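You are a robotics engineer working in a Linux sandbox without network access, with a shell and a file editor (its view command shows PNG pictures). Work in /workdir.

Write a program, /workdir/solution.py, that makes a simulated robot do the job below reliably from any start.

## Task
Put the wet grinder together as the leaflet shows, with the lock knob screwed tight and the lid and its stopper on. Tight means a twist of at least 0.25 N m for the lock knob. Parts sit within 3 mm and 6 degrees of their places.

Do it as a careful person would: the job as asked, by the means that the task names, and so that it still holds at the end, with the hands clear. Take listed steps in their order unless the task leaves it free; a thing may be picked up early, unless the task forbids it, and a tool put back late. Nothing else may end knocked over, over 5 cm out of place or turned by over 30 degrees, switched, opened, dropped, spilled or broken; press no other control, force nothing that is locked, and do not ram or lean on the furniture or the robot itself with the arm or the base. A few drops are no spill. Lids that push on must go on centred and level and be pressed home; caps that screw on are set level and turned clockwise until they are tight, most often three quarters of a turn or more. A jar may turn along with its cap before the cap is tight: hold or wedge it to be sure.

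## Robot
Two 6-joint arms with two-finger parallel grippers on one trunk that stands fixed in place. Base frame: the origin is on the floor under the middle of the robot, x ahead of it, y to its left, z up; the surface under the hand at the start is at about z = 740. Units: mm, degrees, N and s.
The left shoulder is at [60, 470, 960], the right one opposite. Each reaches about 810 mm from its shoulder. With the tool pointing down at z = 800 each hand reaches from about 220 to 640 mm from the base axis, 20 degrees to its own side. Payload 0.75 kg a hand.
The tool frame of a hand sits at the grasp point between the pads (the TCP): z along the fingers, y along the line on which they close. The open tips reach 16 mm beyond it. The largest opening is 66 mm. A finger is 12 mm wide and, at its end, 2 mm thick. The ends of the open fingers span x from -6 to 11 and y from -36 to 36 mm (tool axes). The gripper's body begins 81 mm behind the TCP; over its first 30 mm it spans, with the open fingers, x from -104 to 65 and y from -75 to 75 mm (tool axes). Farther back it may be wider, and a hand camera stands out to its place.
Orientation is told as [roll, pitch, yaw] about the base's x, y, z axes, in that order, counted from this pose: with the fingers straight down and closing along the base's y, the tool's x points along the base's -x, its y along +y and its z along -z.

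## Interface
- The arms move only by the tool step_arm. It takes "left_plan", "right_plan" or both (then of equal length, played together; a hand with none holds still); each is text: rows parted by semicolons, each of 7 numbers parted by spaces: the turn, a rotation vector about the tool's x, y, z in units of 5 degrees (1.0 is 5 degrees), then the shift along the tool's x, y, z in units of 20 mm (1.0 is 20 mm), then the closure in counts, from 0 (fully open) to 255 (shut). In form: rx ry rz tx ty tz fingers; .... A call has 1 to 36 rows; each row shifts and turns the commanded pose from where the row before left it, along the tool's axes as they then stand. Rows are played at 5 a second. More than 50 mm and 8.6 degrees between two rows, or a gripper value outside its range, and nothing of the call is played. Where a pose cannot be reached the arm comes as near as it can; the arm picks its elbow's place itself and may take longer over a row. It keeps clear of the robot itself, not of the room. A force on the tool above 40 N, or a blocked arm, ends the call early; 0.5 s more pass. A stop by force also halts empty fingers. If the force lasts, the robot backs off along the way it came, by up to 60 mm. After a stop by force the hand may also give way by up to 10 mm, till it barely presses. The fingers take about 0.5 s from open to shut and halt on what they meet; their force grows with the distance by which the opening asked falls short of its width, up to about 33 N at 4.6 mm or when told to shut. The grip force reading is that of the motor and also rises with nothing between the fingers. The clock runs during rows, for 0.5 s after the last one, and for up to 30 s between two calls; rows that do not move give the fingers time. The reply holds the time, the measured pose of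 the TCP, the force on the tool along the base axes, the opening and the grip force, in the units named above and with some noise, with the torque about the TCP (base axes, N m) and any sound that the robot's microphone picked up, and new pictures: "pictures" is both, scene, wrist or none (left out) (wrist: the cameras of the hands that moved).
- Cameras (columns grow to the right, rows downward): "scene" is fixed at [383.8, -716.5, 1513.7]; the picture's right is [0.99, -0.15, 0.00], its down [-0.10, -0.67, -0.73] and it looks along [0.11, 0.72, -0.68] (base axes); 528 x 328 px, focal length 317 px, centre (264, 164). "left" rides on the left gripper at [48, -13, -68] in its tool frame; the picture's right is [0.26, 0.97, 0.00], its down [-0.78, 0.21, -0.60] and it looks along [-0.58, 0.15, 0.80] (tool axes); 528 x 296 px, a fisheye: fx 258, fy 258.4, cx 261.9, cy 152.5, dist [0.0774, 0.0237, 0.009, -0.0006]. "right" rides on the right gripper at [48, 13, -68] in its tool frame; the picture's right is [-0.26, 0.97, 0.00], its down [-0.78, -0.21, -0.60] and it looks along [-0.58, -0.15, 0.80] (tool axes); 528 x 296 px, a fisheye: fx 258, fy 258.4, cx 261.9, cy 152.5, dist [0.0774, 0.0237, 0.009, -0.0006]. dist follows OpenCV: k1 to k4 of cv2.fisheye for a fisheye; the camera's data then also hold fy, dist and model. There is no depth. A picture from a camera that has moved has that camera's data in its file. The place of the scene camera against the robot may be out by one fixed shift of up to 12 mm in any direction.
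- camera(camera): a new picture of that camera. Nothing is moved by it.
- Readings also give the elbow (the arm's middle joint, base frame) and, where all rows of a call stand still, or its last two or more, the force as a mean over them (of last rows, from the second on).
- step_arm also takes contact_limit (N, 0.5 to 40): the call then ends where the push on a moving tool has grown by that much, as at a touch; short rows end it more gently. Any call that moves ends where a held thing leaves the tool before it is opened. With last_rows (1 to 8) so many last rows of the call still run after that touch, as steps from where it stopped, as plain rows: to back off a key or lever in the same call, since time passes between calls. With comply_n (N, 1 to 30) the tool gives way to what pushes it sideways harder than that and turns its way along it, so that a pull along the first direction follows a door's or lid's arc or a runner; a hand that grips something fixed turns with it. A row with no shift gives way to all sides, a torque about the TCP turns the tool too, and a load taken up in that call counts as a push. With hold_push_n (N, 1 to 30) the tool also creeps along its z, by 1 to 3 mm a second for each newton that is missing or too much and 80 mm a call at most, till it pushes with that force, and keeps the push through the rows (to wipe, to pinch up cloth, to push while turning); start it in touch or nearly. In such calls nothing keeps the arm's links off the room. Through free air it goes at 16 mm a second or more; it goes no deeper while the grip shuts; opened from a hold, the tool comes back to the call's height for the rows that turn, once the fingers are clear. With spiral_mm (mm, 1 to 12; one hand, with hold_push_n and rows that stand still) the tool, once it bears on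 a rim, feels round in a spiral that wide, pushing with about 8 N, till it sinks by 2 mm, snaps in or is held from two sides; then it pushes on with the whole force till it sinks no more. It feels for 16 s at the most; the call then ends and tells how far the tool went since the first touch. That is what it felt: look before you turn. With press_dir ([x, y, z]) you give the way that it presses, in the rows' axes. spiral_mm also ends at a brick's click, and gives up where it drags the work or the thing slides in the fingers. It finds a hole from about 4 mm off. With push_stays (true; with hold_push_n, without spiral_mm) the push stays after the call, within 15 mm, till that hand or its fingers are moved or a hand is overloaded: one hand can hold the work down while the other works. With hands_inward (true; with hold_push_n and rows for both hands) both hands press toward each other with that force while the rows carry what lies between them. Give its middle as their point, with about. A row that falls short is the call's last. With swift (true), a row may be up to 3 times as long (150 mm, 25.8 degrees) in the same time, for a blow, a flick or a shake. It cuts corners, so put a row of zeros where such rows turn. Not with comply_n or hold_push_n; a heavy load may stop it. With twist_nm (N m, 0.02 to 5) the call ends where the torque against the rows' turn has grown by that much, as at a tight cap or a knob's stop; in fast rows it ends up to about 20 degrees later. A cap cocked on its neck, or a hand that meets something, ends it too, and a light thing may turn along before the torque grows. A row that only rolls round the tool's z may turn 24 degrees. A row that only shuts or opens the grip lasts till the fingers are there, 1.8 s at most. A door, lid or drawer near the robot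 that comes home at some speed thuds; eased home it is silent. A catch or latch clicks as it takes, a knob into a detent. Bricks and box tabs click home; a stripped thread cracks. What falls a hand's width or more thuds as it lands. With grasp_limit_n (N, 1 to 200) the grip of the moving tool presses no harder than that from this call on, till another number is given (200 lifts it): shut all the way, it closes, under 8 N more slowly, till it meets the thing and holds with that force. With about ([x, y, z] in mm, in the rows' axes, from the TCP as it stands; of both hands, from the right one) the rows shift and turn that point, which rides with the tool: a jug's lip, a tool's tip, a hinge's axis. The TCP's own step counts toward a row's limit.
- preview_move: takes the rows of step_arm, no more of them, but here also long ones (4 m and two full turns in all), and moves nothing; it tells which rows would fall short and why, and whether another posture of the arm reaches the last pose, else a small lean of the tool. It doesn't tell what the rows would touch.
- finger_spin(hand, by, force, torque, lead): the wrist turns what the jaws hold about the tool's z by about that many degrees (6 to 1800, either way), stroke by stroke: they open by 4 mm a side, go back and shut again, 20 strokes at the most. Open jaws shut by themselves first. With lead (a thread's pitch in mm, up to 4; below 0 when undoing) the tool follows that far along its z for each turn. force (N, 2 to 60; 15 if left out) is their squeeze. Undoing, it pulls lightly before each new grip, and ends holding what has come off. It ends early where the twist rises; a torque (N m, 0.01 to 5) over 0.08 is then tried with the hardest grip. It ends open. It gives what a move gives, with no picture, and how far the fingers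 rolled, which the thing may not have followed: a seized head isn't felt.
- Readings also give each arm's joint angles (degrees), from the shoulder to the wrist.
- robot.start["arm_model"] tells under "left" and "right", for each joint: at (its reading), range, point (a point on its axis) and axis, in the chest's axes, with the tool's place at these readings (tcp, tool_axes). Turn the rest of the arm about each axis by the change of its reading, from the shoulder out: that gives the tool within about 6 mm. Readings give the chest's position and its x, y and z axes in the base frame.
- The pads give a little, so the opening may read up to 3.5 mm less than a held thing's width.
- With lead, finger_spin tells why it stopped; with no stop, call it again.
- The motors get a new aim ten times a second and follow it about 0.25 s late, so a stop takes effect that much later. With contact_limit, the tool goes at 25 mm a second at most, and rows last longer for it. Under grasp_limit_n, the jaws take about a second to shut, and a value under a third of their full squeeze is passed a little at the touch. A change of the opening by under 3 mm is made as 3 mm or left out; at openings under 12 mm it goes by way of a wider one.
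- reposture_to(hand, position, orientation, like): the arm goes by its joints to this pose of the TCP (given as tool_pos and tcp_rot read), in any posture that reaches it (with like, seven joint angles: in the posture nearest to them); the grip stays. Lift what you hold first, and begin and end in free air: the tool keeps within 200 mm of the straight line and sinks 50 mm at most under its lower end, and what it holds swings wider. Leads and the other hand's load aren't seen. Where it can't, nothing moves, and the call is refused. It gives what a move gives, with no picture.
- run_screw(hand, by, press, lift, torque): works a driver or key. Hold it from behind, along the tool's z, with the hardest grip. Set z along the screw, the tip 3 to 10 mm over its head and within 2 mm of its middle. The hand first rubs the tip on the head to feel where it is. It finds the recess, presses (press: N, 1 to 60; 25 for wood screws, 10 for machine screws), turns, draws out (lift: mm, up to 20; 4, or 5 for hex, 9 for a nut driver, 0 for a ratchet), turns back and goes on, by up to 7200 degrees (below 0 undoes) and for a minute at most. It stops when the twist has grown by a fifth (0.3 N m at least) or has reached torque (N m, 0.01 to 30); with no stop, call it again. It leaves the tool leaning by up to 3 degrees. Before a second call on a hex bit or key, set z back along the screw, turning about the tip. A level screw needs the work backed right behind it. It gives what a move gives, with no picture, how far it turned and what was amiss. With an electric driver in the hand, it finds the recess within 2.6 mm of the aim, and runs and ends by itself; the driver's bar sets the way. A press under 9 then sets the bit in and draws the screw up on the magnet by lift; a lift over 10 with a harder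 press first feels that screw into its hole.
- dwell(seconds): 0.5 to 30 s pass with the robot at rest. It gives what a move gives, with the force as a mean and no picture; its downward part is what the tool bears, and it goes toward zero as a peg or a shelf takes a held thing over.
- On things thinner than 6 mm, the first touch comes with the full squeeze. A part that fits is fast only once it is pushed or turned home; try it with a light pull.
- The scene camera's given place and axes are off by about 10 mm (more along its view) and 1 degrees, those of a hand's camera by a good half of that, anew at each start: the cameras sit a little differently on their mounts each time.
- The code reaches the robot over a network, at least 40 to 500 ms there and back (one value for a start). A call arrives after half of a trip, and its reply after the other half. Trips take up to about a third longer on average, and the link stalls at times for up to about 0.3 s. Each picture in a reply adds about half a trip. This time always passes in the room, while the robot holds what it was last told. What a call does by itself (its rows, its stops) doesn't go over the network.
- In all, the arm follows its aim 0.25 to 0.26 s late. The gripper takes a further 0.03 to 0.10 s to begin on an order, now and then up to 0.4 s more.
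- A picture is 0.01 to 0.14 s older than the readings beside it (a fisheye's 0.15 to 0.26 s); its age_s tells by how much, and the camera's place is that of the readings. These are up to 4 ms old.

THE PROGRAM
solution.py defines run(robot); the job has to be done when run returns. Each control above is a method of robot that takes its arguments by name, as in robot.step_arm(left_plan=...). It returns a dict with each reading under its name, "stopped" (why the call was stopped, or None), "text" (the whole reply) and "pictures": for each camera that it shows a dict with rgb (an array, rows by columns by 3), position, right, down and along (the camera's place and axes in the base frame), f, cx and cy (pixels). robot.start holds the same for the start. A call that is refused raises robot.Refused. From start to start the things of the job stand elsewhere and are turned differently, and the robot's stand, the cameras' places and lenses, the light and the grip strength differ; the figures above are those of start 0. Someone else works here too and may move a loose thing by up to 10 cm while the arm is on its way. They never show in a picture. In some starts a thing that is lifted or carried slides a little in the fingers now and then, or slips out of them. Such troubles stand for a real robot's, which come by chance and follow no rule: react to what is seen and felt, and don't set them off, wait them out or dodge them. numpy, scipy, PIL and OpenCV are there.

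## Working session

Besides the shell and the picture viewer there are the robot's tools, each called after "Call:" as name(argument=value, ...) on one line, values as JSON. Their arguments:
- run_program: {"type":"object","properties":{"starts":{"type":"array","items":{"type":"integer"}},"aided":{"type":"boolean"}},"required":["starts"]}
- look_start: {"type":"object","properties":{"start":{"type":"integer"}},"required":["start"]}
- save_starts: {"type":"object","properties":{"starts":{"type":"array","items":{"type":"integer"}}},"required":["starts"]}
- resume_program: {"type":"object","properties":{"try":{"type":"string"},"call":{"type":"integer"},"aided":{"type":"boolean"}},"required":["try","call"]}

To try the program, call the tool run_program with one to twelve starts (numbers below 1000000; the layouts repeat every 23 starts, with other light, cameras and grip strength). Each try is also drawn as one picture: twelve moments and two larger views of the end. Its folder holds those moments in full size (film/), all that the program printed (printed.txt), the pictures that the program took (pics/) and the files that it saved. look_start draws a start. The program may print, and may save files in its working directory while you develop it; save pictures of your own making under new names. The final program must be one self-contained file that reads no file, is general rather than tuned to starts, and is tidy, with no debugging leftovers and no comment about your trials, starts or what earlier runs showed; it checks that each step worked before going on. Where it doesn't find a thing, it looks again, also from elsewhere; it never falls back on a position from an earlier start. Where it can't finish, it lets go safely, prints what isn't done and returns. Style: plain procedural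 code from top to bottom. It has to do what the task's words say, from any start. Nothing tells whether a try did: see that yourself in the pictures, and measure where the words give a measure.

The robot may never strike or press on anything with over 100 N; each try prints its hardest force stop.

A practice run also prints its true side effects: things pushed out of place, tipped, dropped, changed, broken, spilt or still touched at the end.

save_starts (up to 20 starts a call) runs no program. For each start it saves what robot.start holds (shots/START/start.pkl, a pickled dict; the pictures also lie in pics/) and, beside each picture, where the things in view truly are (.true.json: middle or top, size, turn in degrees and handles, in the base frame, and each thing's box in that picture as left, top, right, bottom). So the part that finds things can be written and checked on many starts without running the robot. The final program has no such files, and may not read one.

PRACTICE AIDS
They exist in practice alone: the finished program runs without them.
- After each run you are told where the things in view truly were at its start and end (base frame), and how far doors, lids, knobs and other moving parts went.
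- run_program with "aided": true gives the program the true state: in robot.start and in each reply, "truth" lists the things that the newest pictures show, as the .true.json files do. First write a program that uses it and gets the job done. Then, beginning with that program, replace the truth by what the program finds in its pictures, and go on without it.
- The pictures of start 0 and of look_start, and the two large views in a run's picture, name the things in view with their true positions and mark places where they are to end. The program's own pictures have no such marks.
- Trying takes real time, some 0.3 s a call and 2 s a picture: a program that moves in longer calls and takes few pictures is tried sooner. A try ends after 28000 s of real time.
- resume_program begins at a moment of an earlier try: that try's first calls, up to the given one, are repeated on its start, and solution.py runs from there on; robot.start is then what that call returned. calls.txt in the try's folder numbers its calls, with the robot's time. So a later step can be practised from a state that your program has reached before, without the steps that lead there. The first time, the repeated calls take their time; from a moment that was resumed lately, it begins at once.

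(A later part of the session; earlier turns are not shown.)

```bash
cd /workdir && cat src/60_survey.py && cat src/dev.py && cat dv.py
```

```text
# ---------------------------------------------------------------- surveying the table

SURVEY = {  # place of the tool, direction of its lean from the arm's own, lean, spin
    LEFT: [((300, 330, 1090), 0, 5, 0), ((330, 520, 980), -10, 10, 60), ((330, 540, 940), 30, 25, 140),
           ((480, 440, 1000), 35, 20, 70), ((520, 440, 960), -35, 35, -20), ((620, 380, 960), -30, 50, -110),
           ((450, 400, 1000), 0, 0, -160), ((380, 330, 1060), -40, 25, -130), ((420, 200, 1090), 20, 10, -60),
           ((480, 180, 1080), 30, 45, 10), ((440, 60, 1080), -10, 35, 60), ((330, 190, 1090), 0, 5, 20),
           ((300, 300, 1030), -10, 10, 30)],
    RIGHT: [((300, -330, 1050), 0, 5, 0), ((330, -520, 960), 10, 10, -60), ((330, -500, 920), -30, 25, -140),
            ((480, -420, 960), -35, 20, -70), ((520, -420, 920), 35, 35, 20), ((620, -340, 940), 30, 50, 110),
            ((450, -350, 960), 0, 0, 160), ((380, -300, 1000), 40, 25, 130), ((520, -240, 1040), -20, 10, 60),
            ((620, -220, 1020), -10, 45, -10), ((440, -220, 1030), 10, 25, -60), ((320, -240, 980), 10, 5, -50),
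            ((290, -110, 990), 0, 10, 70)],
}
THINGS = ("board", "mat", "leaflet", "base", "drum", "lid", "roller 1", "roller 2", "wiper 1", "wiper 2", "holder",
          "plate", "stopper", "knob", "ring")


def survey():
    """Takes pictures of the table with both hands, from above all that stands on it."""
    views = []
    for stations in zip(*SURVEY.values()):
        paths = {}
        for hand, (place, azimuth, lean, spin) in zip(SURVEY, stations):
            goal = joints_for(hand, pointing(place, bearing(hand, place) + azimuth, lean, spin))
            paths[hand] = timed(hand, [state.arms[hand].aim, goal])
        count = max(map(len, paths.values()))
        if play({hand: path + path[-1:] * (count - len(path)) for hand, path in paths.items()})["stopped"]:
            raise Trouble("an arm was stopped while looking round")
        views += pictures(*HANDS)
    return views


def turn_to_vents(pose, views):
    """The base's pose turned so that its x axis, along which the post's flat lies, runs through the vents."""
    y, z = np.meshgrid(np.arange(-26, 27, 2.0), np.arange(28, 82.0))
    patch, evidence = np.dstack([np.full_like(y, 122), y, z]), np.zeros(2)
    for quarter in range(4):
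        face = apply(pose @ rz(90 * quarter), patch)
        for view in views:
            way, pixels = view.pose[:3, 3] - face[27, 13], project(view, face)
            sharpness = unit(way) @ (pose @ rz(90 * quarter))[:3, 0] * view.focal[0] / norm(way)
            if sharpness > 0.35 and sample(view.clear, pixels).min() > 0.9:
                rows = sample(view.rgb.astype(np.float32), pixels).mean(1)
                light = np.log(rows.sum(1) + 30)
                ripple = np.std((light - np.convolve(light, np.ones(9) / 9, "same"))[5:-5])
                red = np.percentile(likeness("red", view.hand, rows), 70)
                evidence[quarter % 2] += sharpness ** 2 * np.clip(red * ripple / 0.03 - 1, -1, 1)
    return pose if evidence[0] > evidence[1] else pose @ rz(90)


def note(name, pose):
    state.poses[name] = pose
    if name == "base":
        state.poses.update({"post": pose}, **{part: pose @ seat for part, seat in state.mounted.items()})
    if name == "board":
        state.poses["racks"] = pose
    if name == "leaflet":
        state.poses["leaflet 2"], state.poses["leaflet 3"] = pose @ shift(y=-200), pose @ shift(y=200)


def nearer_hand(point):
    return LEFT if point[1] > 0 else RIGHT


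def look_around(point, away, turn=0):
    """Pictures of a place from three sides."""
    hand = nearer_hand(point)
    park(other(hand))
    set_grip(hand, OPEN)
    spots = np.c_[circle(60, 8), np.zeros(8)] + point
    return [look(hand, spots, line_of_sight(bearing(hand, point) + turn + azimuth, 60), away) for azimuth in (-100, 20, 140)]


def find(name, views):
    """Finds a thing in the pictures; where they leave a doubt it looks closer, and then all over the table."""
    places, examined = [(x, y, TABLE + 30) for y in (-250, 0, 400) for x in (380, 620)], []
    state.poses.pop(name, None)
    for attempt in range(6):
        pose, share = search(name, views)
        if share > SIGNS[kind_of(name)][4] * (0.9 - 0.06 * attempt):
            return note(name, turn_to_vents(pose, views) if name == "base" else pose)
        spot = apply(pose, shape_of(name).middle) if share > 0.15 else None
        if spot is not None and all(norm(spot - earlier) > 30 for earlier in examined):
            views, examined = views + look_around(spot, 150 + shape_of(name).radius, 40 * attempt), examined + [spot]
        else:
            views, examined = [view for place in places for view in look_around(np.array(place), 280, 40 * attempt)], []
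    raise Trouble("the %s was not found" % name)


def find_again(name):
    """Looks for a part that has moved or fallen, and at the things near it, which it may have pushed."""
    place = state.lost[name]
    views = look_around(place, 200 + shape_of(name).radius)
    for near in [near for near in THINGS if near in state.poses and near not in ("leaflet", "base", "mat", *state.mounted)]:
        pose, clear = state.poses[near], SIGNS[kind_of(near)][4]
        if local_distance(shape_of(near), apply(inv(pose), [place]))[0] < 120:
            pose, share = fit(near, pose, views, looseness(near, pose, 5))
            if share < 0.6 * clear:
                pose, share = search(near, views)
            if share > 0.75 * clear:
                note(near, pose)
    find(name, views)


def take_stock():
    """Calibrates both arms and their cameras, and finds everything on the table."""
    views = survey()
    calibrate(views)
    balance_colours(views)
    find_jaws(views)
    state.table_edge = table_edge(views)
    doubtful = []
    for name in THINGS:
        pose, share = search(name, views)
        if share > 0:
            note(name, turn_to_vents(pose, views) if name == "base" else pose)
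        if share < SIGNS[kind_of(name)][4] - 0.04 and name not in ("board", "mat", "leaflet"):
            doubtful.append(name)
    for name in doubtful:
        find(name, views)


import pickle, time, os, sys, base64, zlib, traceback
np.set_printoptions(precision=2, suppress=True, linewidth=200)
T0=time.time()
import builtins
def print(*a,**k):
    t=' '.join(map(str,a))
    with open('trace.txt','a') as f: f.write(t+'\n')
    if t.startswith(('Trouble','Not done','DONE','The hands')) or 'stopped:' in t: builtins.print('%s %s'%(getattr(getattr(state,'robot',0),'n',''),t[:110]))
def dlog(name, **kw):
    with open('log.pkl','ab') as f: pickle.dump((name, kw), f)
def snapshot():
    return {k:v for k,v in vars(state).items() if k not in ('robot','shapes','grips')}
def pp(T): return np.r_[T[:3,3],heading(T[:2,0]),angle(T[:3,2],UP)].round(1)
class Spy:
    def __init__(s, robot): s.r=robot; s.start=robot.start; s.Refused=robot.Refused; s.n=0; s.last=robot.start; dlog('start',reply=robot.start)
    def __getattr__(s, k):
        f=getattr(s.r,k)
        def g(**kw):
            r=f(**kw); s.n+=1; s.last=r
            dlog(k, n=s.n, args=kw, reply=dict(r), aims={h:a.aim.copy() for h,a in state.arms.items() if hasattr(a,'aim')}, state=snapshot() if r.get('pictures') else None)
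            if r.get('stopped'): print('   [%d] stopped: %s'%(s.n,r['stopped']))
            for l in r['text'].split('\n'):
                if 'sound' in l or 'fell short' in l or 'heard' in l: print('   [%d]'%s.n,l[:200])
            return r
        return g
def checkpoint(tag):
    dlog('checkpoint',tag=tag,n=state.robot.n,state=snapshot(),reply={}); print('== %s: call %d t %.0f cpu %.0f wall %.0f'%(tag,state.robot.n,state.robot.last.get('t',0),time.process_time(),time.time()-T0),flush=True)
def restore(robot):
    robot=Spy(robot); state.robot,state.shapes,state.grips=robot,make_shapes(),{}
    n,s=pickle.loads(zlib.decompress(base64.b64decode(RESUME))); state.redone=[]; vars(state).update(s); robot.n=n; take_readings(robot.start); return robot
def traced(name,fmt):
    f=globals()[name]
    def g(*a,**k):
        r=f(*a,**k); t=fmt(r,*a,**k)
        if t: print('   [%d] %s %s'%(state.robot.n,name,t),flush=True)
        return r
    globals()[name]=g
def tracing():
    traced('search',lambda r,n,v:len(v)!=26 and '%s %s %.2f'%(n,pp(r[0]),r[1]))
    traced('fit',lambda r,n,p,v,s,c=None,**k: sys._getframe(2).f_code.co_name not in ('search','refine','<genexpr>','<listcomp>','find_jaws') and '%s in %s by %s: %.2f d %s'%(n,sys._getframe(2).f_code.co_name,''.join(x.hand[0] for x in v),r[1],np.r_[apply(r[0],shape_of(n).middle)-apply(p,shape_of(n).middle),untwist(r[0]@inv(p))[3:]].round(1)))
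    traced('close_on',lambda r,h,n,g:'%s %s opening %.1f'%(h,n,state.arms[h].opening))
    traced('plan_drag',lambda r:'%s from %s'%(r,pp(state.poses['base'])))
    traced('draw_base',lambda r,s:'%s'%pp(state.poses['base']))
    traced('misplacement',lambda r,*a:'%s'%r)
    traced('descend',lambda r,h,g,*a,**k: sys._getframe(2).f_code.co_name=='lower_into_place' and 'short %.1f push %.1f'%(r,push_of(LEFT)))
    traced('tighten',lambda r:'%s torque %.2f'%(r,state.arms[LEFT].torque[2]))
    traced('roll_wrist',lambda r,to,*a,**k:to<0 and '%s q6 %.0f push %.1f torque %.2f'%(r,state.arms[LEFT].q[5],push_of(LEFT),state.arms[LEFT].torque[2]))
    traced('fetch',lambda r,n:checkpoint(n+(' held' if LEFT in state.held else ' fetch %d'%state.robot.n)))
    traced('line_up',lambda r,n,g:checkpoint(n+' lined up'))
    f=recover
    def g(): checkpoint('trouble %d'%state.robot.n); f()
    globals()['recover']=g
def work():
    to_do = [name for name in SEATS if name not in state.mounted]
    try:
        if "base" not in state.poses:
            persist(take_stock); checkpoint("stock")
        if not state.mounted and not state.held:
            persist(bring_base_near); checkpoint("base")
        while to_do:
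            persist(mount, to_do[0]); checkpoint(to_do.pop(0) + " on")
        persist(clear_hands)
        print("DONE")
    except Trouble:
        print("Not done: %s." % ", ".join(to_do))
        try: persist(give_up)
        except Trouble: print("The hands could not be cleared.")
"offline helpers: replay logs with the source modules"
import glob, pickle, sys, time, os
_src=''.join(open(f).read() for f in sorted(glob.glob('/workdir/src/[0-9]*.py')))
open('/workdir/tmp/_all.py','w').write(_src)
exec(compile(_src,'/workdir/tmp/_all.py','exec'))
from tools import grid
np.set_printoptions(precision=2, suppress=True, linewidth=200)
OLD=[False]
def load(run):
    OLD[0]=run[:3]<'027'
    d=glob.glob(f'/workdir/runs/{run}') or glob.glob(f'/workdir/runs/{run}*'); f=open(d[0]+'/log.pkl','rb'); L=[]
    while True:
        try: L.append(pickle.load(f))
        except Exception: return L
def restart(L):
    r=L[0][1]['reply']
    if len(r.get('pictures') or {})<3: o=OLD[0]; r=load('013_start0')[0][1]['reply']; OLD[0]=o
    begin(SimpleNamespace(start=r,reposture_to=lambda **k:r,Refused=KeyError))
    if OLD[0]:
        for h in HANDS: state.arms[h].mount=inv(read_pose(r,h))@picture_pose(r['pictures'][h])
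_mv=make_view
def make_view(h,p):
    A=state.arms[h]; q=A.q
    if OLD[0]: A.q=inverse(h,picture_pose(p)@inv(A.mount),q[4]<0)
    v=_mv(h,p); A.q=q; return v
def bgr(rgb): return np.ascontiguousarray(rgb[:,:,::-1])
def survey_views(L):
    restart(L); V=[]
    for n,k in L[1:]:
        r=k['reply']
        if 'left_tool_pos' in r: take_readings(r)
        for h,p in (r.get('pictures') or {}).items():
            if h!='scene': V.append(make_view(h,p))
    return V
def sviews(s):
    V=survey_views(load('010_start%d'%s)); E=pickle.load(open(f'/workdir/tmp/cal_{s}.pkl','rb'))
    for h in HANDS: state.arms[h].errors=E[h]; state.arms[h].stand=mounting(h,E[h])
    balance_colours(V)
    for v in V: v.pose=true_camera(v.hand,v.q)
    return V
def oldviews(run='006'):
    from tools import log
    sviews(0); V=[]
    for n,r in log(run):
        take_readings(r)
        for h,p in r['pictures'].items(): V.append(make_view(h,p))
    return V
def rect(v,o,u,w,hw,hh,k=2,gridmm=20,gamma=1):
    a,b=np.meshgrid(np.arange(-hw*k,hw*k+1)/k,-np.arange(-hh*k,hh*k+1)/k)
    X=np.array(o)+a[...,None]*np.array(u)+b[...,None]*np.array(w); uv=project(v,X).astype(np.float32)
    im=cv2.remap(bgr(v.rgb),uv,None,cv2.INTER_CUBIC)
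    if gamma!=1: im=(255*(im/255.)**gamma).astype(np.uint8)
    ov=im.copy()
    for x in range(-(hw//gridmm)*gridmm,hw+1,gridmm):
        cv2.line(ov,((x+hw)*k,0),((x+hw)*k,2*hh*k),(255,255,0),1); cv2.putText(im,str(x),((x+hw)*k+2,2*hh*k-3),0,.35,(0,255,255),1)
    for y in range(-(hh//gridmm)*gridmm,hh+1,gridmm):
        cv2.line(ov,(0,(hh-y)*k),(2*hw*k,(hh-y)*k),(255,255,0),1); cv2.putText(im,str(y),(2,(hh-y)*k-2),0,.35,(0,255,255),1)
    return cv2.addWeighted(im,.7,ov,.3,0)
import json
def truth(s):
    T={}
    for c in('scene','left','right'):
        for t in json.load(open(f'/workdir/shots/{s}/pics/000_{c}.true.json'))['things']: T.setdefault(t['name'],{})[tuple(t['centre'])]=t
    return {k:list(v.values()) for k,v in T.items()}
def draw(v,items,k=2,crop=None,hide=True,mode='dots'):
    "items: list of (name,pose)"
    im=cv2.resize(bgr(v.rgb),None,fx=k,fy=k,interpolation=cv2.INTER_CUBIC); P=[]
    for name,pose in items:
        e=visible_edges(shape_of(name),pose,v,surroundings(v,[name]) if hide else [])
        for p,o in zip(e.pixels,e.outline):
            c=((p+.5)*k-.5); cv2.circle(im,tuple((c*16).round().astype(int)),14,(255,0,255) if o else (0,255,0),-1,cv2.LINE_AA,4)
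        P.append(e.pixels)
    if crop:
        P=np.concatenate(P); c=(P.min(0)+P.max(0))/2 if len(P) else project(v,items[0][1][:3,3])
        w,h=(crop,crop) if np.isscalar(crop) else crop
        M=np.float32([[1,0,-(c[0]*k-w/2)//1],[0,1,-(c[1]*k-h/2)//1]]); im=cv2.warpAffine(im,M,(w,h))
    return im
def near_views(V,p,n=6,border=20):
    c=[(norm(v.pose[:3,3]-p),i) for i,v in enumerate(V) if in_picture(v,project(v,p),border) and not finger_mask(v,3)[tuple(project(v,p)[::-1].astype(int))]]
    return [V[i] for _,i in sorted(c)[:n]]
def pp(T): return np.r_[T[:3,3],heading(T[:2,0]),angle(T[:3,2],UP)]
STARTS=(0,1,2,3,4,5,6,8,14,15,21,23)
def climb(f,x,steps,iters=3):
    x=np.array(x,float); steps=np.array(steps,float)*np.ones(len(x)); best=f(x); print('start',best)
    for it in range(iters):
        for i in range(len(x)):
            for sg in (1,-1):
                ok=False
                while True:
                    y=x.copy(); y[i]+=sg*steps[i]; v=f(y)
                    if v>best+1e-4: best,x,ok=v,y,True
                    else: break
                if ok: break
        steps*=.5; print(it,round(best,4),x,flush=True)
    return x
def session(run,upto=None):
    "views of a run with the state at its first checkpoint (or last picture)"
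    L=load(run); restart(L); V=[]; last=None
    for n,k in L[1:]:
        if k.get('state'): last=k['state']
        if n=='checkpoint' and (upto is None or k['tag']==upto): break
    if last:
        import copy
        for h in HANDS:
            for f in('errors','stand','jaws','tint','mount'): setattr(state.arms[h],f,getattr(last['arms'][h],f))
    for n,k in L[1:]:
        r=k['reply']
        if 'left_tool_pos' in r: take_readings(r)
        for h,p in (r.get('pictures') or {}).items():
            if h!='scene':
                state.held=k['state']['held']; v=make_view(h,p); v.n=k['n']; v.poses=k['state']['poses']; V.append(v)
    state.held={}; state.poses=dict(last['poses']); state.table_edge=last.get('table_edge')
    return L,V
def sheet(ims,cols,name='tmp/a.png',scale=1):
    h=max(i.shape[0] for i in ims); w=max(i.shape[1] for i in ims)
    ims=[np.pad(i,((0,h-i.shape[0]),(0,w-i.shape[1]),(0,0))) for i in ims]; ims+=[np.zeros_like(ims[0])]*(-len(ims)%cols)
    cv2.imwrite(name,cv2.resize(np.vstack([np.hstack(ims[i:i+cols]) for i in range(0,len(ims),cols)]),None,fx=scale,fy=scale,interpolation=cv2.INTER_AREA))
def label(im,t): cv2.putText(im,str(t),(4,16),0,.5,(0,0,0),3); cv2.putText(im,str(t),(4,16),0,.5,(255,255,255),1); return im
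def at(run,tag):
    "restore the state of a checkpoint offline"
    L=load(run); restart(L)
    for n,k in L:
        if n=='checkpoint' and k['tag']==tag: vars(state).update(k['state'])
    return L
```

```bash
cd /workdir && cat src/80_job.py src/70_fitting_parts.py
```

```text
# ---------------------------------------------------------------- the lock knob

STROKE = 140.0
PITCH = 1.25
TWIST = 0.5  # N m at the wrist, whose own friction takes about 0.13 of it


def roll_wrist(to, pace, **options):
    """Rolls the left wrist to an angle; lower angles are clockwise from above."""
    arm = state.arms[LEFT]
    aims = np.linspace(arm.aim, np.r_[arm.aim[:5], to], int(abs(to - arm.aim[5]) / pace) + 2)[1:]
    stopped = play({LEFT: aims}, **options)["stopped"]
    if stopped:
        anchor(LEFT)
    return stopped


def over_knob(height):
    return pointing(state.poses["knob"][:3, 3] + (0, 0, 24 + height), heading(tool_pose(LEFT)[:3, 1]) - 90, 0)


def regrip_knob():
    """Rolls the open left hand back and takes hold of the knob on the stud."""
    miss = offset(LEFT, over_knob(0), (0, 0, 0))
    if norm(miss[:3]) > 6 or norm(miss[3:]) > 6:
        set_grip(LEFT, OPEN)
        if abs(miss[2]) < 25:
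            move(LEFT, raised(tool_pose(LEFT), 35), 0.4)
        place = over_knob(30)[:3, 3]
        travel(LEFT, pointing(place, bearing(LEFT, place), 0))
        pose, share = fit("knob", state.poses["knob"], pictures(LEFT), (4, 4, 2, 0.7, 0.7, 30))
        if share < 0.12:
            del state.mounted["knob"]
            lose("knob", "the knob has left the stud")
        state.poses["knob"] = pose
        move(LEFT, over_knob(0), 0.3)
    if roll_wrist(STROKE, 22):
        raise Trouble("the left wrist could not roll back")
    pose, share = fit("knob", state.poses["knob"], pictures(LEFT), (2, 2, 1, 0.3, 0.3, 10))
    if share > 0.2:
        state.poses["knob"] = pose
    settle(LEFT, over_knob(0), tolerance=(1.2, 1.2, 1.5), tries=4)
    close_on(LEFT, "knob", grips_of("knob")[0])


def tighten():
    """Leans the wrist clockwise by small steps; tells whether the knob has taken the full twist."""
    arm = state.arms[LEFT]
    for _ in range(12):
        step = np.clip(5 * (TWIST + 0.05 - arm.torque[2]), 0.6, 2.2)
        play({LEFT: [arm.aim - (0, 0, 0, 0, 0, step)] * 2})
        if arm.torque[2] >= TWIST:
            return True
    return False


def screw_down():
    """Turns the knob on the stud clockwise, stroke by stroke, till it is tight."""
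    arm, seat = state.arms[LEFT], state.poses["base"] @ state.mounted["knob"]
    park(RIGHT)
    for _ in range(18):
        if arm.grip != SHUT:
            regrip_knob()
        start, height = arm.q[5], (state.poses["knob"] - seat)[2, 3]
        if height > 5 and push_of(LEFT) < 2:
            step_toward(LEFT, raised(tool_pose(LEFT), -2), (0, 0, 0), (1.5, 1.5, 0.7))
        stopped = start > 10 - STROKE and roll_wrist(-STROKE, 10, twist_nm=0.35)
        tight = (stopped or arm.torque[2] > 0.35) and arm.opening > 30 and tighten()
        state.poses["knob"] = shift(z=PITCH * (arm.q[5] - start) / 360) @ state.poses["knob"] @ rz(arm.q[5] - start)
        open_to(LEFT, 56)
        if tight:
            move(LEFT, raised(tool_pose(LEFT), HOVER), 0.4)
            if height > 7:
                raise Trouble("the knob jams too high up")
            return
    raise Trouble("the knob does not get tight")


# ---------------------------------------------------------------- the job

def check_seat(name):
    """Looks whether a part sits in its place; a roller's stone shows against the drum's only if it hangs too high."""
    seat, slotted = state.poses["base"] @ state.mounted[name], kind_of(name) in ("roller", "wiper")
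    lean = 0.5 if slotted else 1.5
    pose, share = fit(name, raised(seat, 5), pictures(LEFT), (2.5, 2.5, 6, lean, lean, 2))
    if share > 0.25 and (pose - seat)[2, 3] > (7 if slotted else 3.5 + 0.7 * state.redone.count(name)):
        del state.mounted[name]
        state.poses[name] = pose
        state.redone.append(name)
        raise Trouble("the %s sits too high" % name)
    if share < 0.12 and kind_of(name) != "roller":
        del state.mounted[name]
        lose(name, "the %s is not in its place" % name)


def put_on(name):
    """Puts the part that the left hand holds in its place."""
    lower_into_place(name, line_up(name, state.poses["base"] @ state.seat))
    if name in ("lid", "stopper"):
        press(LEFT, 23)
    state.mounted[name] = state.seat
    if name == "knob":
        knob = tool_pose(LEFT) @ state.held[LEFT][1]
        if angle(tool_pose(LEFT)[:3, 2], -UP) > 6:
            let_go(LEFT, state.release, HOVER)
        state.held.clear()
        state.poses[name] = frame(knob[:3, 3]) @ rz(heading(knob[:3, 0]))
    else:
        let_go(LEFT, state.arms[LEFT].opening + 5 if kind_of(name) == "roller" else state.release, HOVER)
        note("base", state.poses["base"])
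        check_seat(name)


def mount(name):
    for _ in range(8):
        if "base" in state.lost:
            locate_base()
        if name in state.mounted:
            return screw_down() if name == "knob" else None
        if LEFT in state.held:
            put_on(name)
        elif len(state.mounted) < 2 and not state.held and norm(plan_drag()) > 25:
            bring_base_near()
        else:
            fetch(name)
    raise Trouble("the %s does not get into the left hand" % name)


def recover():
    """Brings both hands to rest, draws the empty ones back and raises what is held clear of the grinder."""
    for hand in sorted(HANDS, key=lambda hand: hand in state.held):
        steady(hand)
        hold_still(hand, 4)
        if hand in state.held:
            name, grasp = state.held[hand]
            x, y, z = (tool_pose(hand) @ grasp - state.poses["base"] @ SEATS[name])[:3, 3]
            cramped = room(hand, state.arms[hand].q, obstacles(hand)) < 12
            rise = STAGES[kind_of(name)].clear + APPROACH - z if np.hypot(x, y) < 15 else 30 * cramped
            if 0 < rise and z < 200:
                glide(hand, raised(tool_pose(hand), rise), 0.3)
        elif room(hand, state.arms[hand].q, obstacles(hand)) < MARGIN:
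            open_to(hand, state.arms[hand].opening + 8)
            glide(hand, tool_pose(hand) @ shift(z=-40), 0.4)


def persist(step, *arguments):
    """Does a step, going on from wherever a trouble has left it; after the same trouble twice it takes a new grip."""
    troubles = []
    while True:
        try:
            if troubles:
                recover()
                for hand, (name, _) in list(state.held.items()):
                    if troubles.count(troubles[-1]) == 2 and kind_of(name) != "wiper":
                        park(other(hand))
                        put_aside(hand)
                        forget(name)
            return step(*arguments)
        except (Trouble, state.robot.Refused) as trouble:
            print("Trouble: %s." % trouble)
            troubles.append(str(trouble).translate(dict.fromkeys(b"0123456789")))
            if len(troubles) > 11 or troubles.count(troubles[-1]) > (1 if "not found" in troubles[-1] else 4):
                raise Trouble(trouble) from trouble


def clear_hands():
    """Puts down whatever is still held and takes both hands away from the table."""
    for hand in sorted(HANDS, key=lambda hand: hand in state.held):
        if hand in state.held:
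            put_aside(hand)
        park(hand)


def give_up():
    recover()
    clear_hands()


def run(robot):
    begin(robot)
    to_do = list(SEATS)
    try:
        persist(take_stock)
        persist(bring_base_near)
        while to_do:
            persist(mount, to_do[0])
            print("The %s is on." % to_do.pop(0))
        persist(clear_hands)
    except Trouble:
        print("Not done: %s." % (", ".join(to_do) or "taking the hands away"))
        try:
            persist(give_up)
        except Trouble:
            print("The hands could not be cleared.")
# ---------------------------------------------------------------- putting parts in place

SEATS = {  # the parts in their order, with their poses on the base
    "drum": shift(z=138), "holder": shift(z=167), "roller 1": shift(-59, 0, 188), "roller 2": rz(180) @ shift(-59, 0, 188),
    "wiper 1": rz(90) @ shift(18.1, 0, 155), "wiper 2": rz(270) @ shift(18.1, 0, 155), "plate": shift(z=229),
    "ring": shift(z=245), "knob": shift(z=257), "lid": shift(z=226), "stopper": shift(z=303.5),
}


def stage(target, point, clear, catches, low, highest):
    """What a part is lined up with, and its point that goes in; heights over its seat at which it is still clear,
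    at which it may catch, down to which it is sent, and up to which it counts as being in."""
    return SimpleNamespace(target=target, point=point, clear=clear, catches=catches, low=low, highest=highest)


STAGES = {
    "drum": stage("post", (0, 0, 0), 131, (131, 90), -5, 6), "holder": stage("post", (0, 0, 45), 102, (57, 45, 16), -4, 4),
    "roller": stage("holder", (38, 0, 0), 50, (50,), 21, 31), "wiper": stage("holder", (4, 0, 22), 52, (52,), -4, 4),
    "plate": stage("post", (0, 0, 0), 40, (40,), 3, 7), "ring": stage("post", (0, 0, 0), 24, (24,), 3, 7),
    "knob": stage("post", (0, 0, 0), 12, (15,), 3, 10.5), "lid": stage("drum", (0, 0, 0), 55, (8,), -5, 4),
    "stopper": stage("lid", (0, 0, 0), 11, (11,), -4, 4),
}
APPROACH = 25.0


def sharpness(view, point, radius):
    """How well a picture tells a thing's place: fully across the line of sight, along it by the thing's size."""
    way = point - view.pose[:3, 3]
    return np.eye(3) - np.outer(unit(way), unit(way)) * (1 - 0.5 * min(1, radius / norm(way)) ** 2)


def misplacement(name, target, views):
    """How far the held part truly is from where the arm's angles put it, measured against its target."""
    part = tool_pose(LEFT) @ state.held[LEFT][1]
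    weights, total, found = 0.01 * np.eye(3), np.zeros(3), False
    for view in views:
        seen, share = fit(name, part, [view], SHIFTS)
        goal, goal_share = fit(target, state.poses[target], [view], SHIFTS)
        found |= goal_share > 0.27 and view.hand == RIGHT if target == "post" else goal_share > 0.15
        moved = (goal - state.poses[target])[:3, 3]
        sure = goal_share > (0.25 if norm(moved) < 3.3 and view.hand == RIGHT else 0.4)
        if share > 0.2 and (sure or view.hand == RIGHT):
            weight = sharpness(view, part[:3, 3], shape_of(name).radius) * (1 if sure else 0.2)
            weights += weight
            total += weight @ ((seen - part)[:3, 3] - moved * sure)
    if not found:
        state.lost["base"] = state.poses["base"][:3, 3]
        raise Trouble("the %s is not where it was" % target)
    return np.linalg.solve(weights, total)


def watch(name, goal, azimuth):
    """Brings the right camera to where it sees the held part and its target from the side."""
    step = STAGES[kind_of(name)]
    skin = apply(state.poses[step.target], shape_of(step.target).skin)
    part = apply(raised(goal, step.clear + 8), shape_of(name).skin)
    middle = apply(raised(goal, step.clear), (step.point[0], 0, 0))
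    points = np.concatenate([cloud[np.argsort(norm(cloud - middle))[:40:2]] for cloud in (skin, part)])
    lowered = joints_for(LEFT, raised(goal, step.low) @ inv(state.held[LEFT][1]))
    things = obstacles(RIGHT) + arm_things(LEFT, lowered, FULL_OPENING)
    sight = line_of_sight(bearing(RIGHT, middle) + azimuth, 0 if name == "drum" else 28)
    travel(RIGHT, *viewpoints(RIGHT, points, sight, 130 + 0.8 * shape_of(name).radius, things))


def line_up(name, goal):
    """Holds the part over its place and measures with both cameras how far off it truly is."""
    step, grasp = STAGES[kind_of(name)], state.held[LEFT][1]
    park(RIGHT)
    travel(LEFT, raised(goal, step.clear + APPROACH) @ inv(grasp))
    descend(LEFT, raised(goal, step.clear + 10) @ inv(grasp), apply(grasp, step.point))
    views = []
    for azimuth in (40, -40):
        watch(name, goal, azimuth)
        views += pictures(RIGHT)
    views += pictures(LEFT)
    measure_grasp(LEFT, views)
    return frame(-misplacement(name, step.target, views)) @ goal


def lower_into_place(name, goal):
    """Lowers the held part; where it catches it is raised a little and tried again, feeling round for the way in."""
    step, grasp = STAGES[kind_of(name)], state.held[LEFT][1]

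    def tool_at(height, aside=(0, 0)):
        return shift(*aside, height) @ goal @ inv(grasp), apply(grasp, step.point)

    for catch in step.catches:
        under = max(catch - 6, step.low)
        descend(LEFT, *tool_at(catch + 5), step=5, push=6, tolerance=0.8)
        for aside in np.r_[np.zeros((2, 2)), circle(1.5, 5), circle(2.8, 7)]:
            settle(LEFT, *tool_at(catch + 3, aside), (0.45, 0.45, 2))
            short = descend(LEFT, *tool_at(under, aside), step=2, tolerance=0.4)
            if not short or short + under < max(catch - 3.5, 2):
                goal = shift(*aside) @ goal
                break
        else:
            raise Trouble("the %s does not go into its place" % name)
    for push in (5, 11):
        height = step.low + descend(LEFT, *tool_at(step.low), push=push, tolerance=0.8)
        if height < step.highest:
            return
    raise Trouble("the %s stays %.0f mm too high" % (name, height))


def chocked(pose):
    return "racks" not in state.poses or distance([(shape_of("racks"), state.poses["racks"])], pose[None, :3, 3], 99)[0] < 42


def fetch(name):
    """One step toward having a part in the left hand; what that cannot reach well, the right hand brings over."""
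    low = max(STAGES[kind_of(name)].low, 0)
    goals = raised(np.array(twins_of(name, state.poses["base"] @ SEATS[name])), low)
    rise = STAGES[kind_of(name)].clear + APPROACH - low
    if RIGHT in state.held:
        plan = state.transfer.take
        if plan is None:
            state.relayed.add(name)
            put_down(RIGHT, state.transfer.give.goal, state.transfer.give.release)
            return forget(name) if toppled(state.origins[RIGHT]) else None
        if kind_of(name) == "roller" and name not in state.lost and not chocked(state.origins[RIGHT]):
            state.origins[RIGHT] = state.origins[RIGHT] @ rx(6)  # off any edge, so that it settles on a flat
            put_aside(RIGHT)
            return forget(name)
    else:
        if name not in state.poses:
            find_again(name)
        plan = plan_carry(LEFT, name, state.poses[name], goals, rise)
        if plan is None or (plan.cost > 8 and name not in state.relayed and name not in ("drum", "lid")):
            state.transfer = plan_transfer(name, goals, rise)
            if state.transfer and (plan is None or state.transfer.total < plan.cost + 4):
                park(LEFT)
                return pick_up(RIGHT, name, state.transfer.give)
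        if plan is None:
            if name.endswith("1"):
                twin = kind_of(name) + " 2"
                state.poses[name], state.poses[twin] = state.poses[twin], state.poses[name]
            lose(name, "no way to fetch the %s" % name)
    state.seat, state.release = inv(state.poses["base"]) @ raised(plan.goal, -low), plan.release
    if RIGHT in state.held:
        hand_over(name, state.transfer)
        park(RIGHT)
    else:
        park(RIGHT)
        pick_up(LEFT, name, plan)
```

```bash
cd /workdir && cat src/65_handling.py src/40_fitting.py
```

```text
# ---------------------------------------------------------------- picking up and putting down

WEIGHTS = {"drum": 14.0, "roller": 4.7, "lid": 1.0}
SHIFTS = (2.5, 2.5, 2.5, 0, 0, 0)


def move(hand, goal, pace=0.5):
    """A straight move that is not meant to touch anything."""
    reply = glide(hand, goal, pace)
    if reply["stopped"]:
        raise Trouble("the %s arm was stopped: %s" % (hand, reply["stopped"]))


def forget(name):
    """Gives up a part's known pose, keeping only where to look for it."""
    state.lost[name] = state.poses.pop(name)[:3, 3]


def lose(name, reason):
    forget(name)
    raise Trouble(reason)


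def confirm(hand, name):
    """Fits a resting part to a new picture; if it is not where it was, its place is forgotten."""
    pose, share = fit(name, state.poses[name], pictures(hand), looseness(name, state.poses[name], 4))
    if share < 0.4 * SIGNS[kind_of(name)][4]:
        lose(name, "the %s is not where it was" % name)
    note(name, pose)


def measure_grasp(hand, views):
    """Fits the held part's pose in the hand. The hand's own picture comes last; it shows a wiper only edge on."""
    name, grasp = state.held[hand]

    def fitted(start, seen, spread):
        return fit(name, start, seen, spread, hand, pivot=inv(grasp)[:3, 3])[0]

    def agreement(choice):
        return sum(fit(name, tool_pose(hand) @ choice, [view], SHIFTS)[1] for view in views)

    best = fitted(grasp, views[-1:], (1, 0.3, 1, 0.4, 1, 0.4) if kind_of(name) == "wiper" else (3, 1, 3, 2, 5, 2))
    if len(views) > 1:
        best = max(fitted(best, views, (1, 0.5, 1, 1, 1.5, 1)), fitted(grasp, views, (5, 1, 5, 2, 7, 2)), key=agreement)
    state.held[hand] = name, best


def close_on(hand, name, grip):
    """Shuts the fingers and checks by their opening that they have the part."""
    set_grip(hand, SHUT, grasp_limit_n=10 if name == "ring" else 200)
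    hold_still(hand, 4)
    if not -5 < state.arms[hand].opening - grip.width < 4:
        open_to(hand, grip.width + 14)
        state.tried.append(tool_pose(hand))
        raise Trouble("the %s hand did not get hold of the %s" % (hand, name))


def check_arrival(hand, goal, allowed):
    if norm(offset(hand, goal, (0, 0, 0))[:3]) > allowed:
        relax(hand)
        state.tried.append(goal)
        raise Trouble("the %s hand was held up short of its goal" % hand)


def take_as_held(hand, name, pose, grip):
    """Notes a part as held; the closing fingers have centred it between them."""
    slip = untwist(inv(pose @ grip.tool) @ tool_pose(hand))
    state.held[hand] = name, inv(grip.closed @ twist(slip * (1, 0, 1, 0, 1, 0)))
    state.arms[hand].up = grip.up
    set_load(hand, WEIGHTS.get(kind_of(name), 0.0))


def pick_up(hand, name, plan):
    set_grip(hand, OPEN)
    travel(hand, backed(state.poses[name] @ plan.grip.tool, HOVER))
    confirm(hand, name)
    state.arms[hand].grip = closure_for(plan.opening)
    move(hand, backed(state.poses[name] @ plan.grip.tool, 20))
    confirm(hand, name)
    goal = state.poses[name] @ plan.grip.tool
    settle(hand, backed(goal, 20), tolerance=(1.5, 1.5, 5), tries=3)
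    descend(hand, goal, step=5, tolerance=1.0, up=way_off(goal))
    settle(hand, goal, tolerance=(1.2, 1.2, 1), tries=4)
    check_arrival(hand, goal, 6)
    close_on(hand, name, plan.grip)
    state.origins[hand] = state.poses.pop(name)
    take_as_held(hand, name, state.origins[hand], plan.grip)
    move(hand, raised(tool_pose(hand), HOVER), 0.3)
    measure_grasp(hand, pictures(hand))


def let_go(hand, opening, rise):
    """Takes the part's weight off the arm, opens the fingers and raises them off the part."""
    name, grasp = state.held.pop(hand)
    state.poses[name] = tool_pose(hand) @ grasp
    set_load(hand, 0.0)
    open_to(hand, opening)
    move(hand, raised(tool_pose(hand), rise), 0.4)


def put_down(hand, place, opening):
    """Stands the held part on the table; a roller is let go just above it, as it would roll out from under a push."""
    name = state.held[hand][0]
    travel(hand, raised(place @ inv(state.held[hand][1]), HOVER))
    measure_grasp(hand, pictures(hand))
    goal = place @ inv(state.held[hand][1])
    move(hand, raised(goal, 14))
    descend(hand, raised(goal, 1.5 if kind_of(name) == "roller" else -5), step=3, push=3, tolerance=2)
    check_arrival(hand, goal, 18 if kind_of(name) == "wiper" else 10)
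    let_go(hand, opening, HOVER)
    state.poses[name] = frame(np.r_[state.poses[name][:2, 3], place[2, 3]], place[:3, :3])


def put_aside(hand):
    """Stands the held part where it came from, or wherever else the hand can put it."""
    name, grasp = state.held[hand]
    places = [set_down(name, frame(spot) @ rz(turn)) for spot in free_spots(name) for turn in range(0, 360, 30)]
    places = np.array(([state.origins[hand]] if hand in state.origins else []) + places).reshape(-1, 4, 4)
    tools = places @ inv(grasp)
    costs = strain(hand, tools) + strain(hand, raised(tools, HOVER)) + 5 * (np.arange(len(places)) > 0)
    for k in np.argsort(costs)[:min(60, np.isfinite(costs).sum())]:
        cost, opening = crowding(hand, tools[k], state.arms[hand].opening, standing(), HOVER)
        if np.isfinite(cost):
            return put_down(hand, places[k], opening)
    raise Trouble("no place to put the %s down" % name)


def hand_over(name, plan):
    """The right hand holds its part out, and the left hand takes it."""
    travel(RIGHT, plan.place @ inv(state.held[RIGHT][1]))
    measure_grasp(RIGHT, pictures(RIGHT))
    part, grip = tool_pose(RIGHT) @ state.held[RIGHT][1] @ plan.twin, plan.take.grip
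    set_grip(LEFT, OPEN)
    travel(LEFT, part @ grip.tool @ shift(z=-HOVER))
    for back in (22, 0):
        seen, share = fit(name, part, pictures(LEFT), (3, 3, 3, 1.5, 1.5, 1.5))
        part = seen if share > 0.2 else part
        state.arms[LEFT].grip = closure_for(grip.width + 20)
        move(LEFT, part @ grip.tool @ shift(z=-back), 0.3)
    settle(LEFT, part @ grip.tool, tolerance=(1, 1, 1))
    check_arrival(LEFT, part @ grip.tool, 6)
    close_on(LEFT, name, grip)
    take_as_held(LEFT, name, part, grip)
    del state.held[RIGHT]
    state.origins.clear()
    set_load(RIGHT, 0.0)
    relax(LEFT)
    open_to(RIGHT, plan.give.grip.width + 20)
    move(RIGHT, tool_pose(RIGHT) @ shift(z=-HOVER), 0.4)
    measure_grasp(LEFT, pictures(LEFT))


def search_base(views):
    """The pose of a base that has left its place, with the quarter turn that is nearest to its former one."""
    base = state.poses["base"]
    for name in ["base", "post", *state.mounted]:
        del state.poses[name]
    pose, share = search("base", views)
    return pose @ rz(90 * round((heading(base[:3, 0]) - heading(pose[:3, 0])) / 90)) if share > 0.12 else base


def locate_base():
    """Fits the base to pictures that the free hands take from both sides; after a search it takes new ones."""
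    for attempt in range(5):
        base, views = state.poses["base"], []
        for hand, azimuth in product([hand for hand in HANDS if hand not in state.held], (-25, 35)):
            sight = line_of_sight(bearing(hand, base[:3, 3]) + azimuth + 15 * (attempt // 2), 35)
            views.append(look(hand, apply(base, [(0, 0, z) for z in (140, 180, 220)]) - 20 * sight, sight, 240))
        pose, share = fit("base", base, views, (5, 5, 0.7, 0.3, 0.3, 9))
        if share > (0.33 if state.mounted else 0.45) - 0.03 * attempt:
            note("base", pose)
            pose = fit("base", pose, views, (2, 2, 0.7, 0.3, 0.3, 2))[0]
            state.lost.pop("base", None)
            return note("base", fit("post", pose, views, (1.5, 1.5, 0.7, 0.2, 0.2, 0))[0])
        note("base", search_base(views[-2:]))
    raise Trouble("the base was not found")


def draw_base(step):
    """Slides the base by its post, low down so that it cannot tip."""
    base, arm = state.poses["base"], state.arms[LEFT]
    turned_base = frame(base[:3, 3]) @ rz(heading(-step))
    plan = plan_carry(LEFT, "post", turned_base, [turned_base if state.mounted else frame(step) @ turned_base], 10)
    if plan is None:
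        raise Trouble("no way to take hold of the post")
    grip, state.lost["base"] = turned_base @ plan.grip.tool, base[:3, 3]
    set_grip(LEFT, OPEN)
    travel(LEFT, grip @ shift(z=-70))
    seen, share = fit("post", base, pictures(LEFT), (4, 4, 0.7, 0.2, 0.2, 0))
    if share < 0.2:
        raise Trouble("the base is not where it was")
    grip = frame(seen[:3, 3] - base[:3, 3]) @ grip
    move(LEFT, grip)
    settle(LEFT, grip, tolerance=(1.5, 1.5, 2), tries=3)
    close_on(LEFT, "post", plan.grip)
    for _ in range(int(norm(step) / 5) + 20):
        gone = (tool_pose(LEFT) - grip)[:3, 3] @ unit(step)
        if gone > norm(step) - 3:
            break
        change = joints_for(LEFT, frame(unit(step) * min(gone + 12, norm(step))) @ grip) - arm.q
        if play({LEFT: timed_again(LEFT, np.linspace(arm.aim, arm.aim + 0.8 * change, 3)[1:])})["stopped"]:
            break
    note("base", frame((tool_pose(LEFT) - grip)[:3, 3] * (1, 1, 0)) @ seen)
    open_to(LEFT, FULL_OPENING)
    move(LEFT, tool_pose(LEFT) @ shift(z=-70))


def bring_base_near():
    """Draws the base into the left arm's reach; it may turn as it slides, so this goes by short pulls."""
    for attempt in range(6):
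        locate_base()
        step = plan_drag()
        if norm(step) < 20 or attempt == 5:
            return
        park(RIGHT)
        draw_base(step / np.ceil(norm(step) / 100))


# ---------------------------------------------------------------- colours

def hues(hand, rgb):
    """Red and blue against green as logarithms, without the camera's cast, and the brightness."""
    rgb = np.asarray(rgb, np.float32) + 6
    tint = state.arms[hand].tint
    return np.log(rgb[..., 0] / rgb[..., 1]) - tint[0], np.log(rgb[..., 2] / rgb[..., 1]) - tint[1], rgb.max(-1) - 6


def balance_colours(views):
    """Takes each camera's cast from the commonest hue of the table's wood."""
    spots = np.stack(np.meshgrid(np.arange(280, 780, 8), np.arange(-700, 700, 8), TABLE), -1).reshape(-1, 3)
    for hand in HANDS:
        seen = [(view, project(view, spots)) for view in views if view.hand == hand]
        rgb = np.concatenate([sample(view.rgb, pixels[sample(view.clear, pixels) > 0.9]) for view, pixels in seen])
        off = np.transpose(hues(hand, rgb[is_wood(rgb) & (rgb[:, 0] < 240)])[:2]) - (0.33, -0.47)
        cast = np.zeros(2)
        for width in np.geomspace(0.15, 0.06, 12):
            cast = np.average(off, 0, np.exp(-0.5 * (norm(off - cast) / width) ** 2) + 1e-12)
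        state.arms[hand].tint = state.arms[hand].tint + cast


def between(value, low, high, soft):
    return np.clip(np.minimum(value - low, high - value) / soft + 0.5, 0, 1)


def likeness(colour, hand, rgb):
    """From 0 to 1: how well pixels suit a named colour."""
    red, blue, light = hues(hand, rgb)
    if colour == "red":
        return between(red + 1.2 * np.minimum(blue, 0), 0.32, 9, 0.2) * between(blue, -0.3, 0.7, 0.15)
    if colour == "orange":
        glare = 0.6 * between(light, 250, 999, 6) * between(blue, -9, -0.33, 0.1)
        return np.maximum(glare, between(red - 0.5 * blue, 0.78, 9, 0.15) * between(blue, -9, -0.4, 0.2) * between(light, 90, 999, 30))
    if colour == "teal":
        return between(red, -9, -0.35, 0.2) * between(blue, -0.45, 0.12, 0.1)
    if colour == "mat":
        return between(blue - red, 0.22, 9, 0.12) * between(blue, 0.08, 9, 0.06)
    if colour == "wood":
        return between(red, 0.1, 0.62, 0.06) * between(blue, -0.9, -0.17, 0.08) * between(light, 45, 250, 10)
    plain = between(red, -0.1, 0.19, 0.08) * between(blue, -0.33, 0.08, 0.08)
    if colour == "cream":
        return plain * between(light, 110, 999, 50)
    if colour == "black":
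        gloss = np.clip(70 - light, 0, 40) / 80
        return between(light, -99, 120, 60) * between(red, -0.35, 0.3 + gloss, 0.15) * between(blue, -0.45 - gloss, 0.3, 0.15)
    return plain


# ---------------------------------------------------------------- fitting shapes to pictures

def surroundings(view, without=()):
    """What may hide things in a picture: the parts, the fingers and the other arm."""
    poses = dict(state.poses)
    poses.update({name: true_tool(hand, view.hands[hand][0]) @ grasp for hand, (name, grasp) in view.held.items()})
    things = [(shape_of(name), pose) for name, pose in poses.items() if name not in without]
    for hand, (q, opening) in view.hands.items():
        if hand != view.hand or "jaws" not in without:
            things += arm_things(hand, q, opening)[2 if hand == view.hand else 0:]
    return things


def unhidden(things, points, eye):
    """Which points have a free line of sight to the eye."""
    way, length = unit(eye - points), norm(eye - points)
    gone, free, active = np.full(len(points), 1.5), np.ones(len(points), bool), np.arange(len(points))
    middle, spread = points.mean(0), norm(points - points.mean(0)).max()
    line = np.linspace(middle, eye, 12)
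    things = [(s, pose) for s, pose in things if norm(line - apply(pose, s.middle)).min() < s.radius + spread + 20]
    while len(active):
        away = distance(things, points[active] + way[active] * gone[active, None], 60.0)
        free[active[away < -0.3]] = False
        gone[active] += np.maximum(away, 0.8 + 0.04 * gone[active])
        active = active[free[active] & (gone[active] < length[active] - 10)]
    return free


def visible_edges(shape, pose, view, things):
    """Points on the outlines and creases that a picture shows, with the way outward from each in the picture."""
    eye = view.pose[:3, 3]
    facing = (shape.normals * (apply(inv(pose), eye) - shape.points)[:, None]).sum(-1) > 0
    outline = facing[:, 0] != facing[:, 1]
    index = np.flatnonzero((outline | (facing[:, 0] & shape.sharp)) & (shape.colours != "clear"))
    index = index[in_picture(view, project(view, apply(pose, shape.points[index])), 4)]
    if len(index):
        index = index[unhidden(things + [(shape, pose)], apply(pose, shape.points[index] + 0.3 * shape.normals[index].sum(1)), eye)]
    points = apply(pose, shape.points[index])
    pixels = project(view, points)
    along = (project(view, points + 0.1 * shape.steps[index] @ pose[:3, :3].T) - pixels) * 10
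    across = unit(along) @ [[0, -1], [1, 0]]
    bulge = project(view, points + 0.1 * shape.normals[index].sum(1) @ pose[:3, :3].T) - pixels
    across *= np.where((bulge * across).sum(1) < 0, -1, 1)[:, None]
    return SimpleNamespace(points=points, pixels=pixels, across=across, outline=outline[index], colours=shape.colours[index],
                           weights=np.minimum(norm(along), 5) / 5 * np.where(outline[index], 1, 0.6))


def edge_peaks(view, edges, offsets):
    """How strongly the picture shows an edge of the right colour at each offset across each point."""
    along = edges.across @ [[0, -1], [1, 0]]
    places = edges.pixels[:, None] + edges.across[:, None] * offsets[:, None]
    image = view.rgb.astype(np.float32)
    rgb = np.mean([sample(image, places + k * along[:, None]) for k in (-2, -1, 0, 1, 2)], 0)
    change = np.roll(rgb, -2, 1) - np.roll(rgb, 2, 1)
    grey = change.mean(-1)
    slope = np.hypot(grey * np.where(edges.colours == "stone", 0.12, 1)[:, None], 1.2 * norm(change - grey[..., None]))
    peaks = (slope > np.roll(slope, 1, 1)) & (slope >= np.roll(slope, -1, 1)) & in_picture(view, places)
    peaks[:, :4] = peaks[:, -4:] = False
    rival = cv2.dilate(slope.astype(np.float32), np.ones((1, 11), np.uint8))
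    strength = peaks * slope ** 2 / (slope ** 2 + 100) * slope / (rival + 1e-6)
    for colour in set(edges.colours) - {"any"}:
        rows = edges.colours == colour
        suits = likeness(colour, view.hand, rgb[rows])
        inner, outer = np.roll(suits, 4, 1), np.roll(suits, -4, 1)
        strength[rows] *= 0.1 + 0.9 * np.where(edges.outline[rows, None], inner * (1 - 0.5 * outer), np.minimum(inner, outer))
    return strength.astype(np.float32)


def spread_peaks(peaks, width):
    """Gives each peak a bell of this width in samples."""
    reach = int(2.5 * width) + 1
    padded = np.pad(peaks, ((0, 0), (reach, reach)))
    return np.max([padded[:, reach + k:reach + k + peaks.shape[1]] * np.float32(np.exp(-0.5 * (k / width) ** 2))
                   for k in range(-reach, reach + 1)], 0)


def nudge(pose, centre, change):
    """Shifts a pose and turns it about a point, both along the outer axes."""
    return frame(centre) @ twist(change) @ frame(-centre) @ pose


def fit(name, pose, views, spread, carrier=None, rounds=3, pivot=None):
    """Fits a part's pose to pictures, starting within about spread (3 shifts, 3 turns) of it.

    With a carrier, the pose is taken in that hand's tool frame. Returns the pose and the share of its edges found.
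    """
    shape, spread = shape_of(name), np.array(spread, float) + 1e-6
    frames = [true_tool(carrier, view.hands[carrier][0]) if carrier else np.eye(4) for view in views]
    things = [surroundings(view, [name]) for view in views]
    random, total, share = np.random.default_rng(0), np.zeros(6), 0.0
    for stage in range(rounds):
        search = spread * (1, 0.35, 0.1, 0.1)[stage]
        centre = apply(pose, shape.middle if pivot is None else pivot)
        slopes, found = [], []
        for view, outer, others in zip(views, frames, things):
            edges = visible_edges(shape, outer @ pose, view, others)
            if len(edges.points) > 3:
                moved = [apply(outer @ nudge(np.eye(4), centre, step) @ inv(outer), edges.points) for step in np.eye(6) * 0.01]
                slopes.append(((project(view, np.array(moved)) - edges.pixels) * edges.across).sum(-1).T * 100)
                found.append((view, edges))
        if not found:
            return pose, 0.0
        slopes, weights = np.concatenate(slopes), np.concatenate([edges.weights for _, edges in found])
        reach = int(np.clip(2.2 * np.percentile(norm(slopes * search), 80) + 5, 6, 45))
        offsets = np.arange(-reach, reach + 0.1, 0.5)
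        peaks = np.concatenate([edge_peaks(view, edges, offsets) for view, edges in found])
        rows, change = np.arange(len(peaks)), np.zeros(6)
        few = rows[::len(rows) // 500 + 1]
        for scale, count in ((1, 1500), (0.4, 400), (0.15, 300))[min(stage, 2):]:
            bells = spread_peaks(peaks[few], max(2.0, 0.7 * scale * np.median(norm(slopes * spread))))
            tries = change + np.r_[np.zeros((1, 6)), random.normal(size=(count, 6))] * spread * scale
            columns = (2 * (tries @ slopes[few].T + reach) + 0.5).clip(0, len(offsets) - 1).astype(int)
            score = bells[np.arange(len(few)), columns] @ weights[few] / weights[few].sum()
            change = tries[np.argmax(score - 0.004 * (((total + tries) / spread) ** 2).sum(1))]
        for width in (1.5, 1.2, 1.0, 0.8, 0.8, 0.8):
            pull = peaks * np.exp(-0.5 * ((offsets - (slopes @ change)[:, None]) / width) ** 2)
            target = pull @ offsets / (pull.sum(1) + 1e-9)
            weighted = slopes.T * weights * pull.max(1) * 0.3
            change = np.linalg.solve(weighted @ slopes + np.diag(spread ** -2), weighted @ target - total / spread ** 2)
        pose, total = nudge(pose, centre, change), total + change
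        share = float(pull.max(1) @ weights / (weights.sum() + 3))
    return pose, share
```

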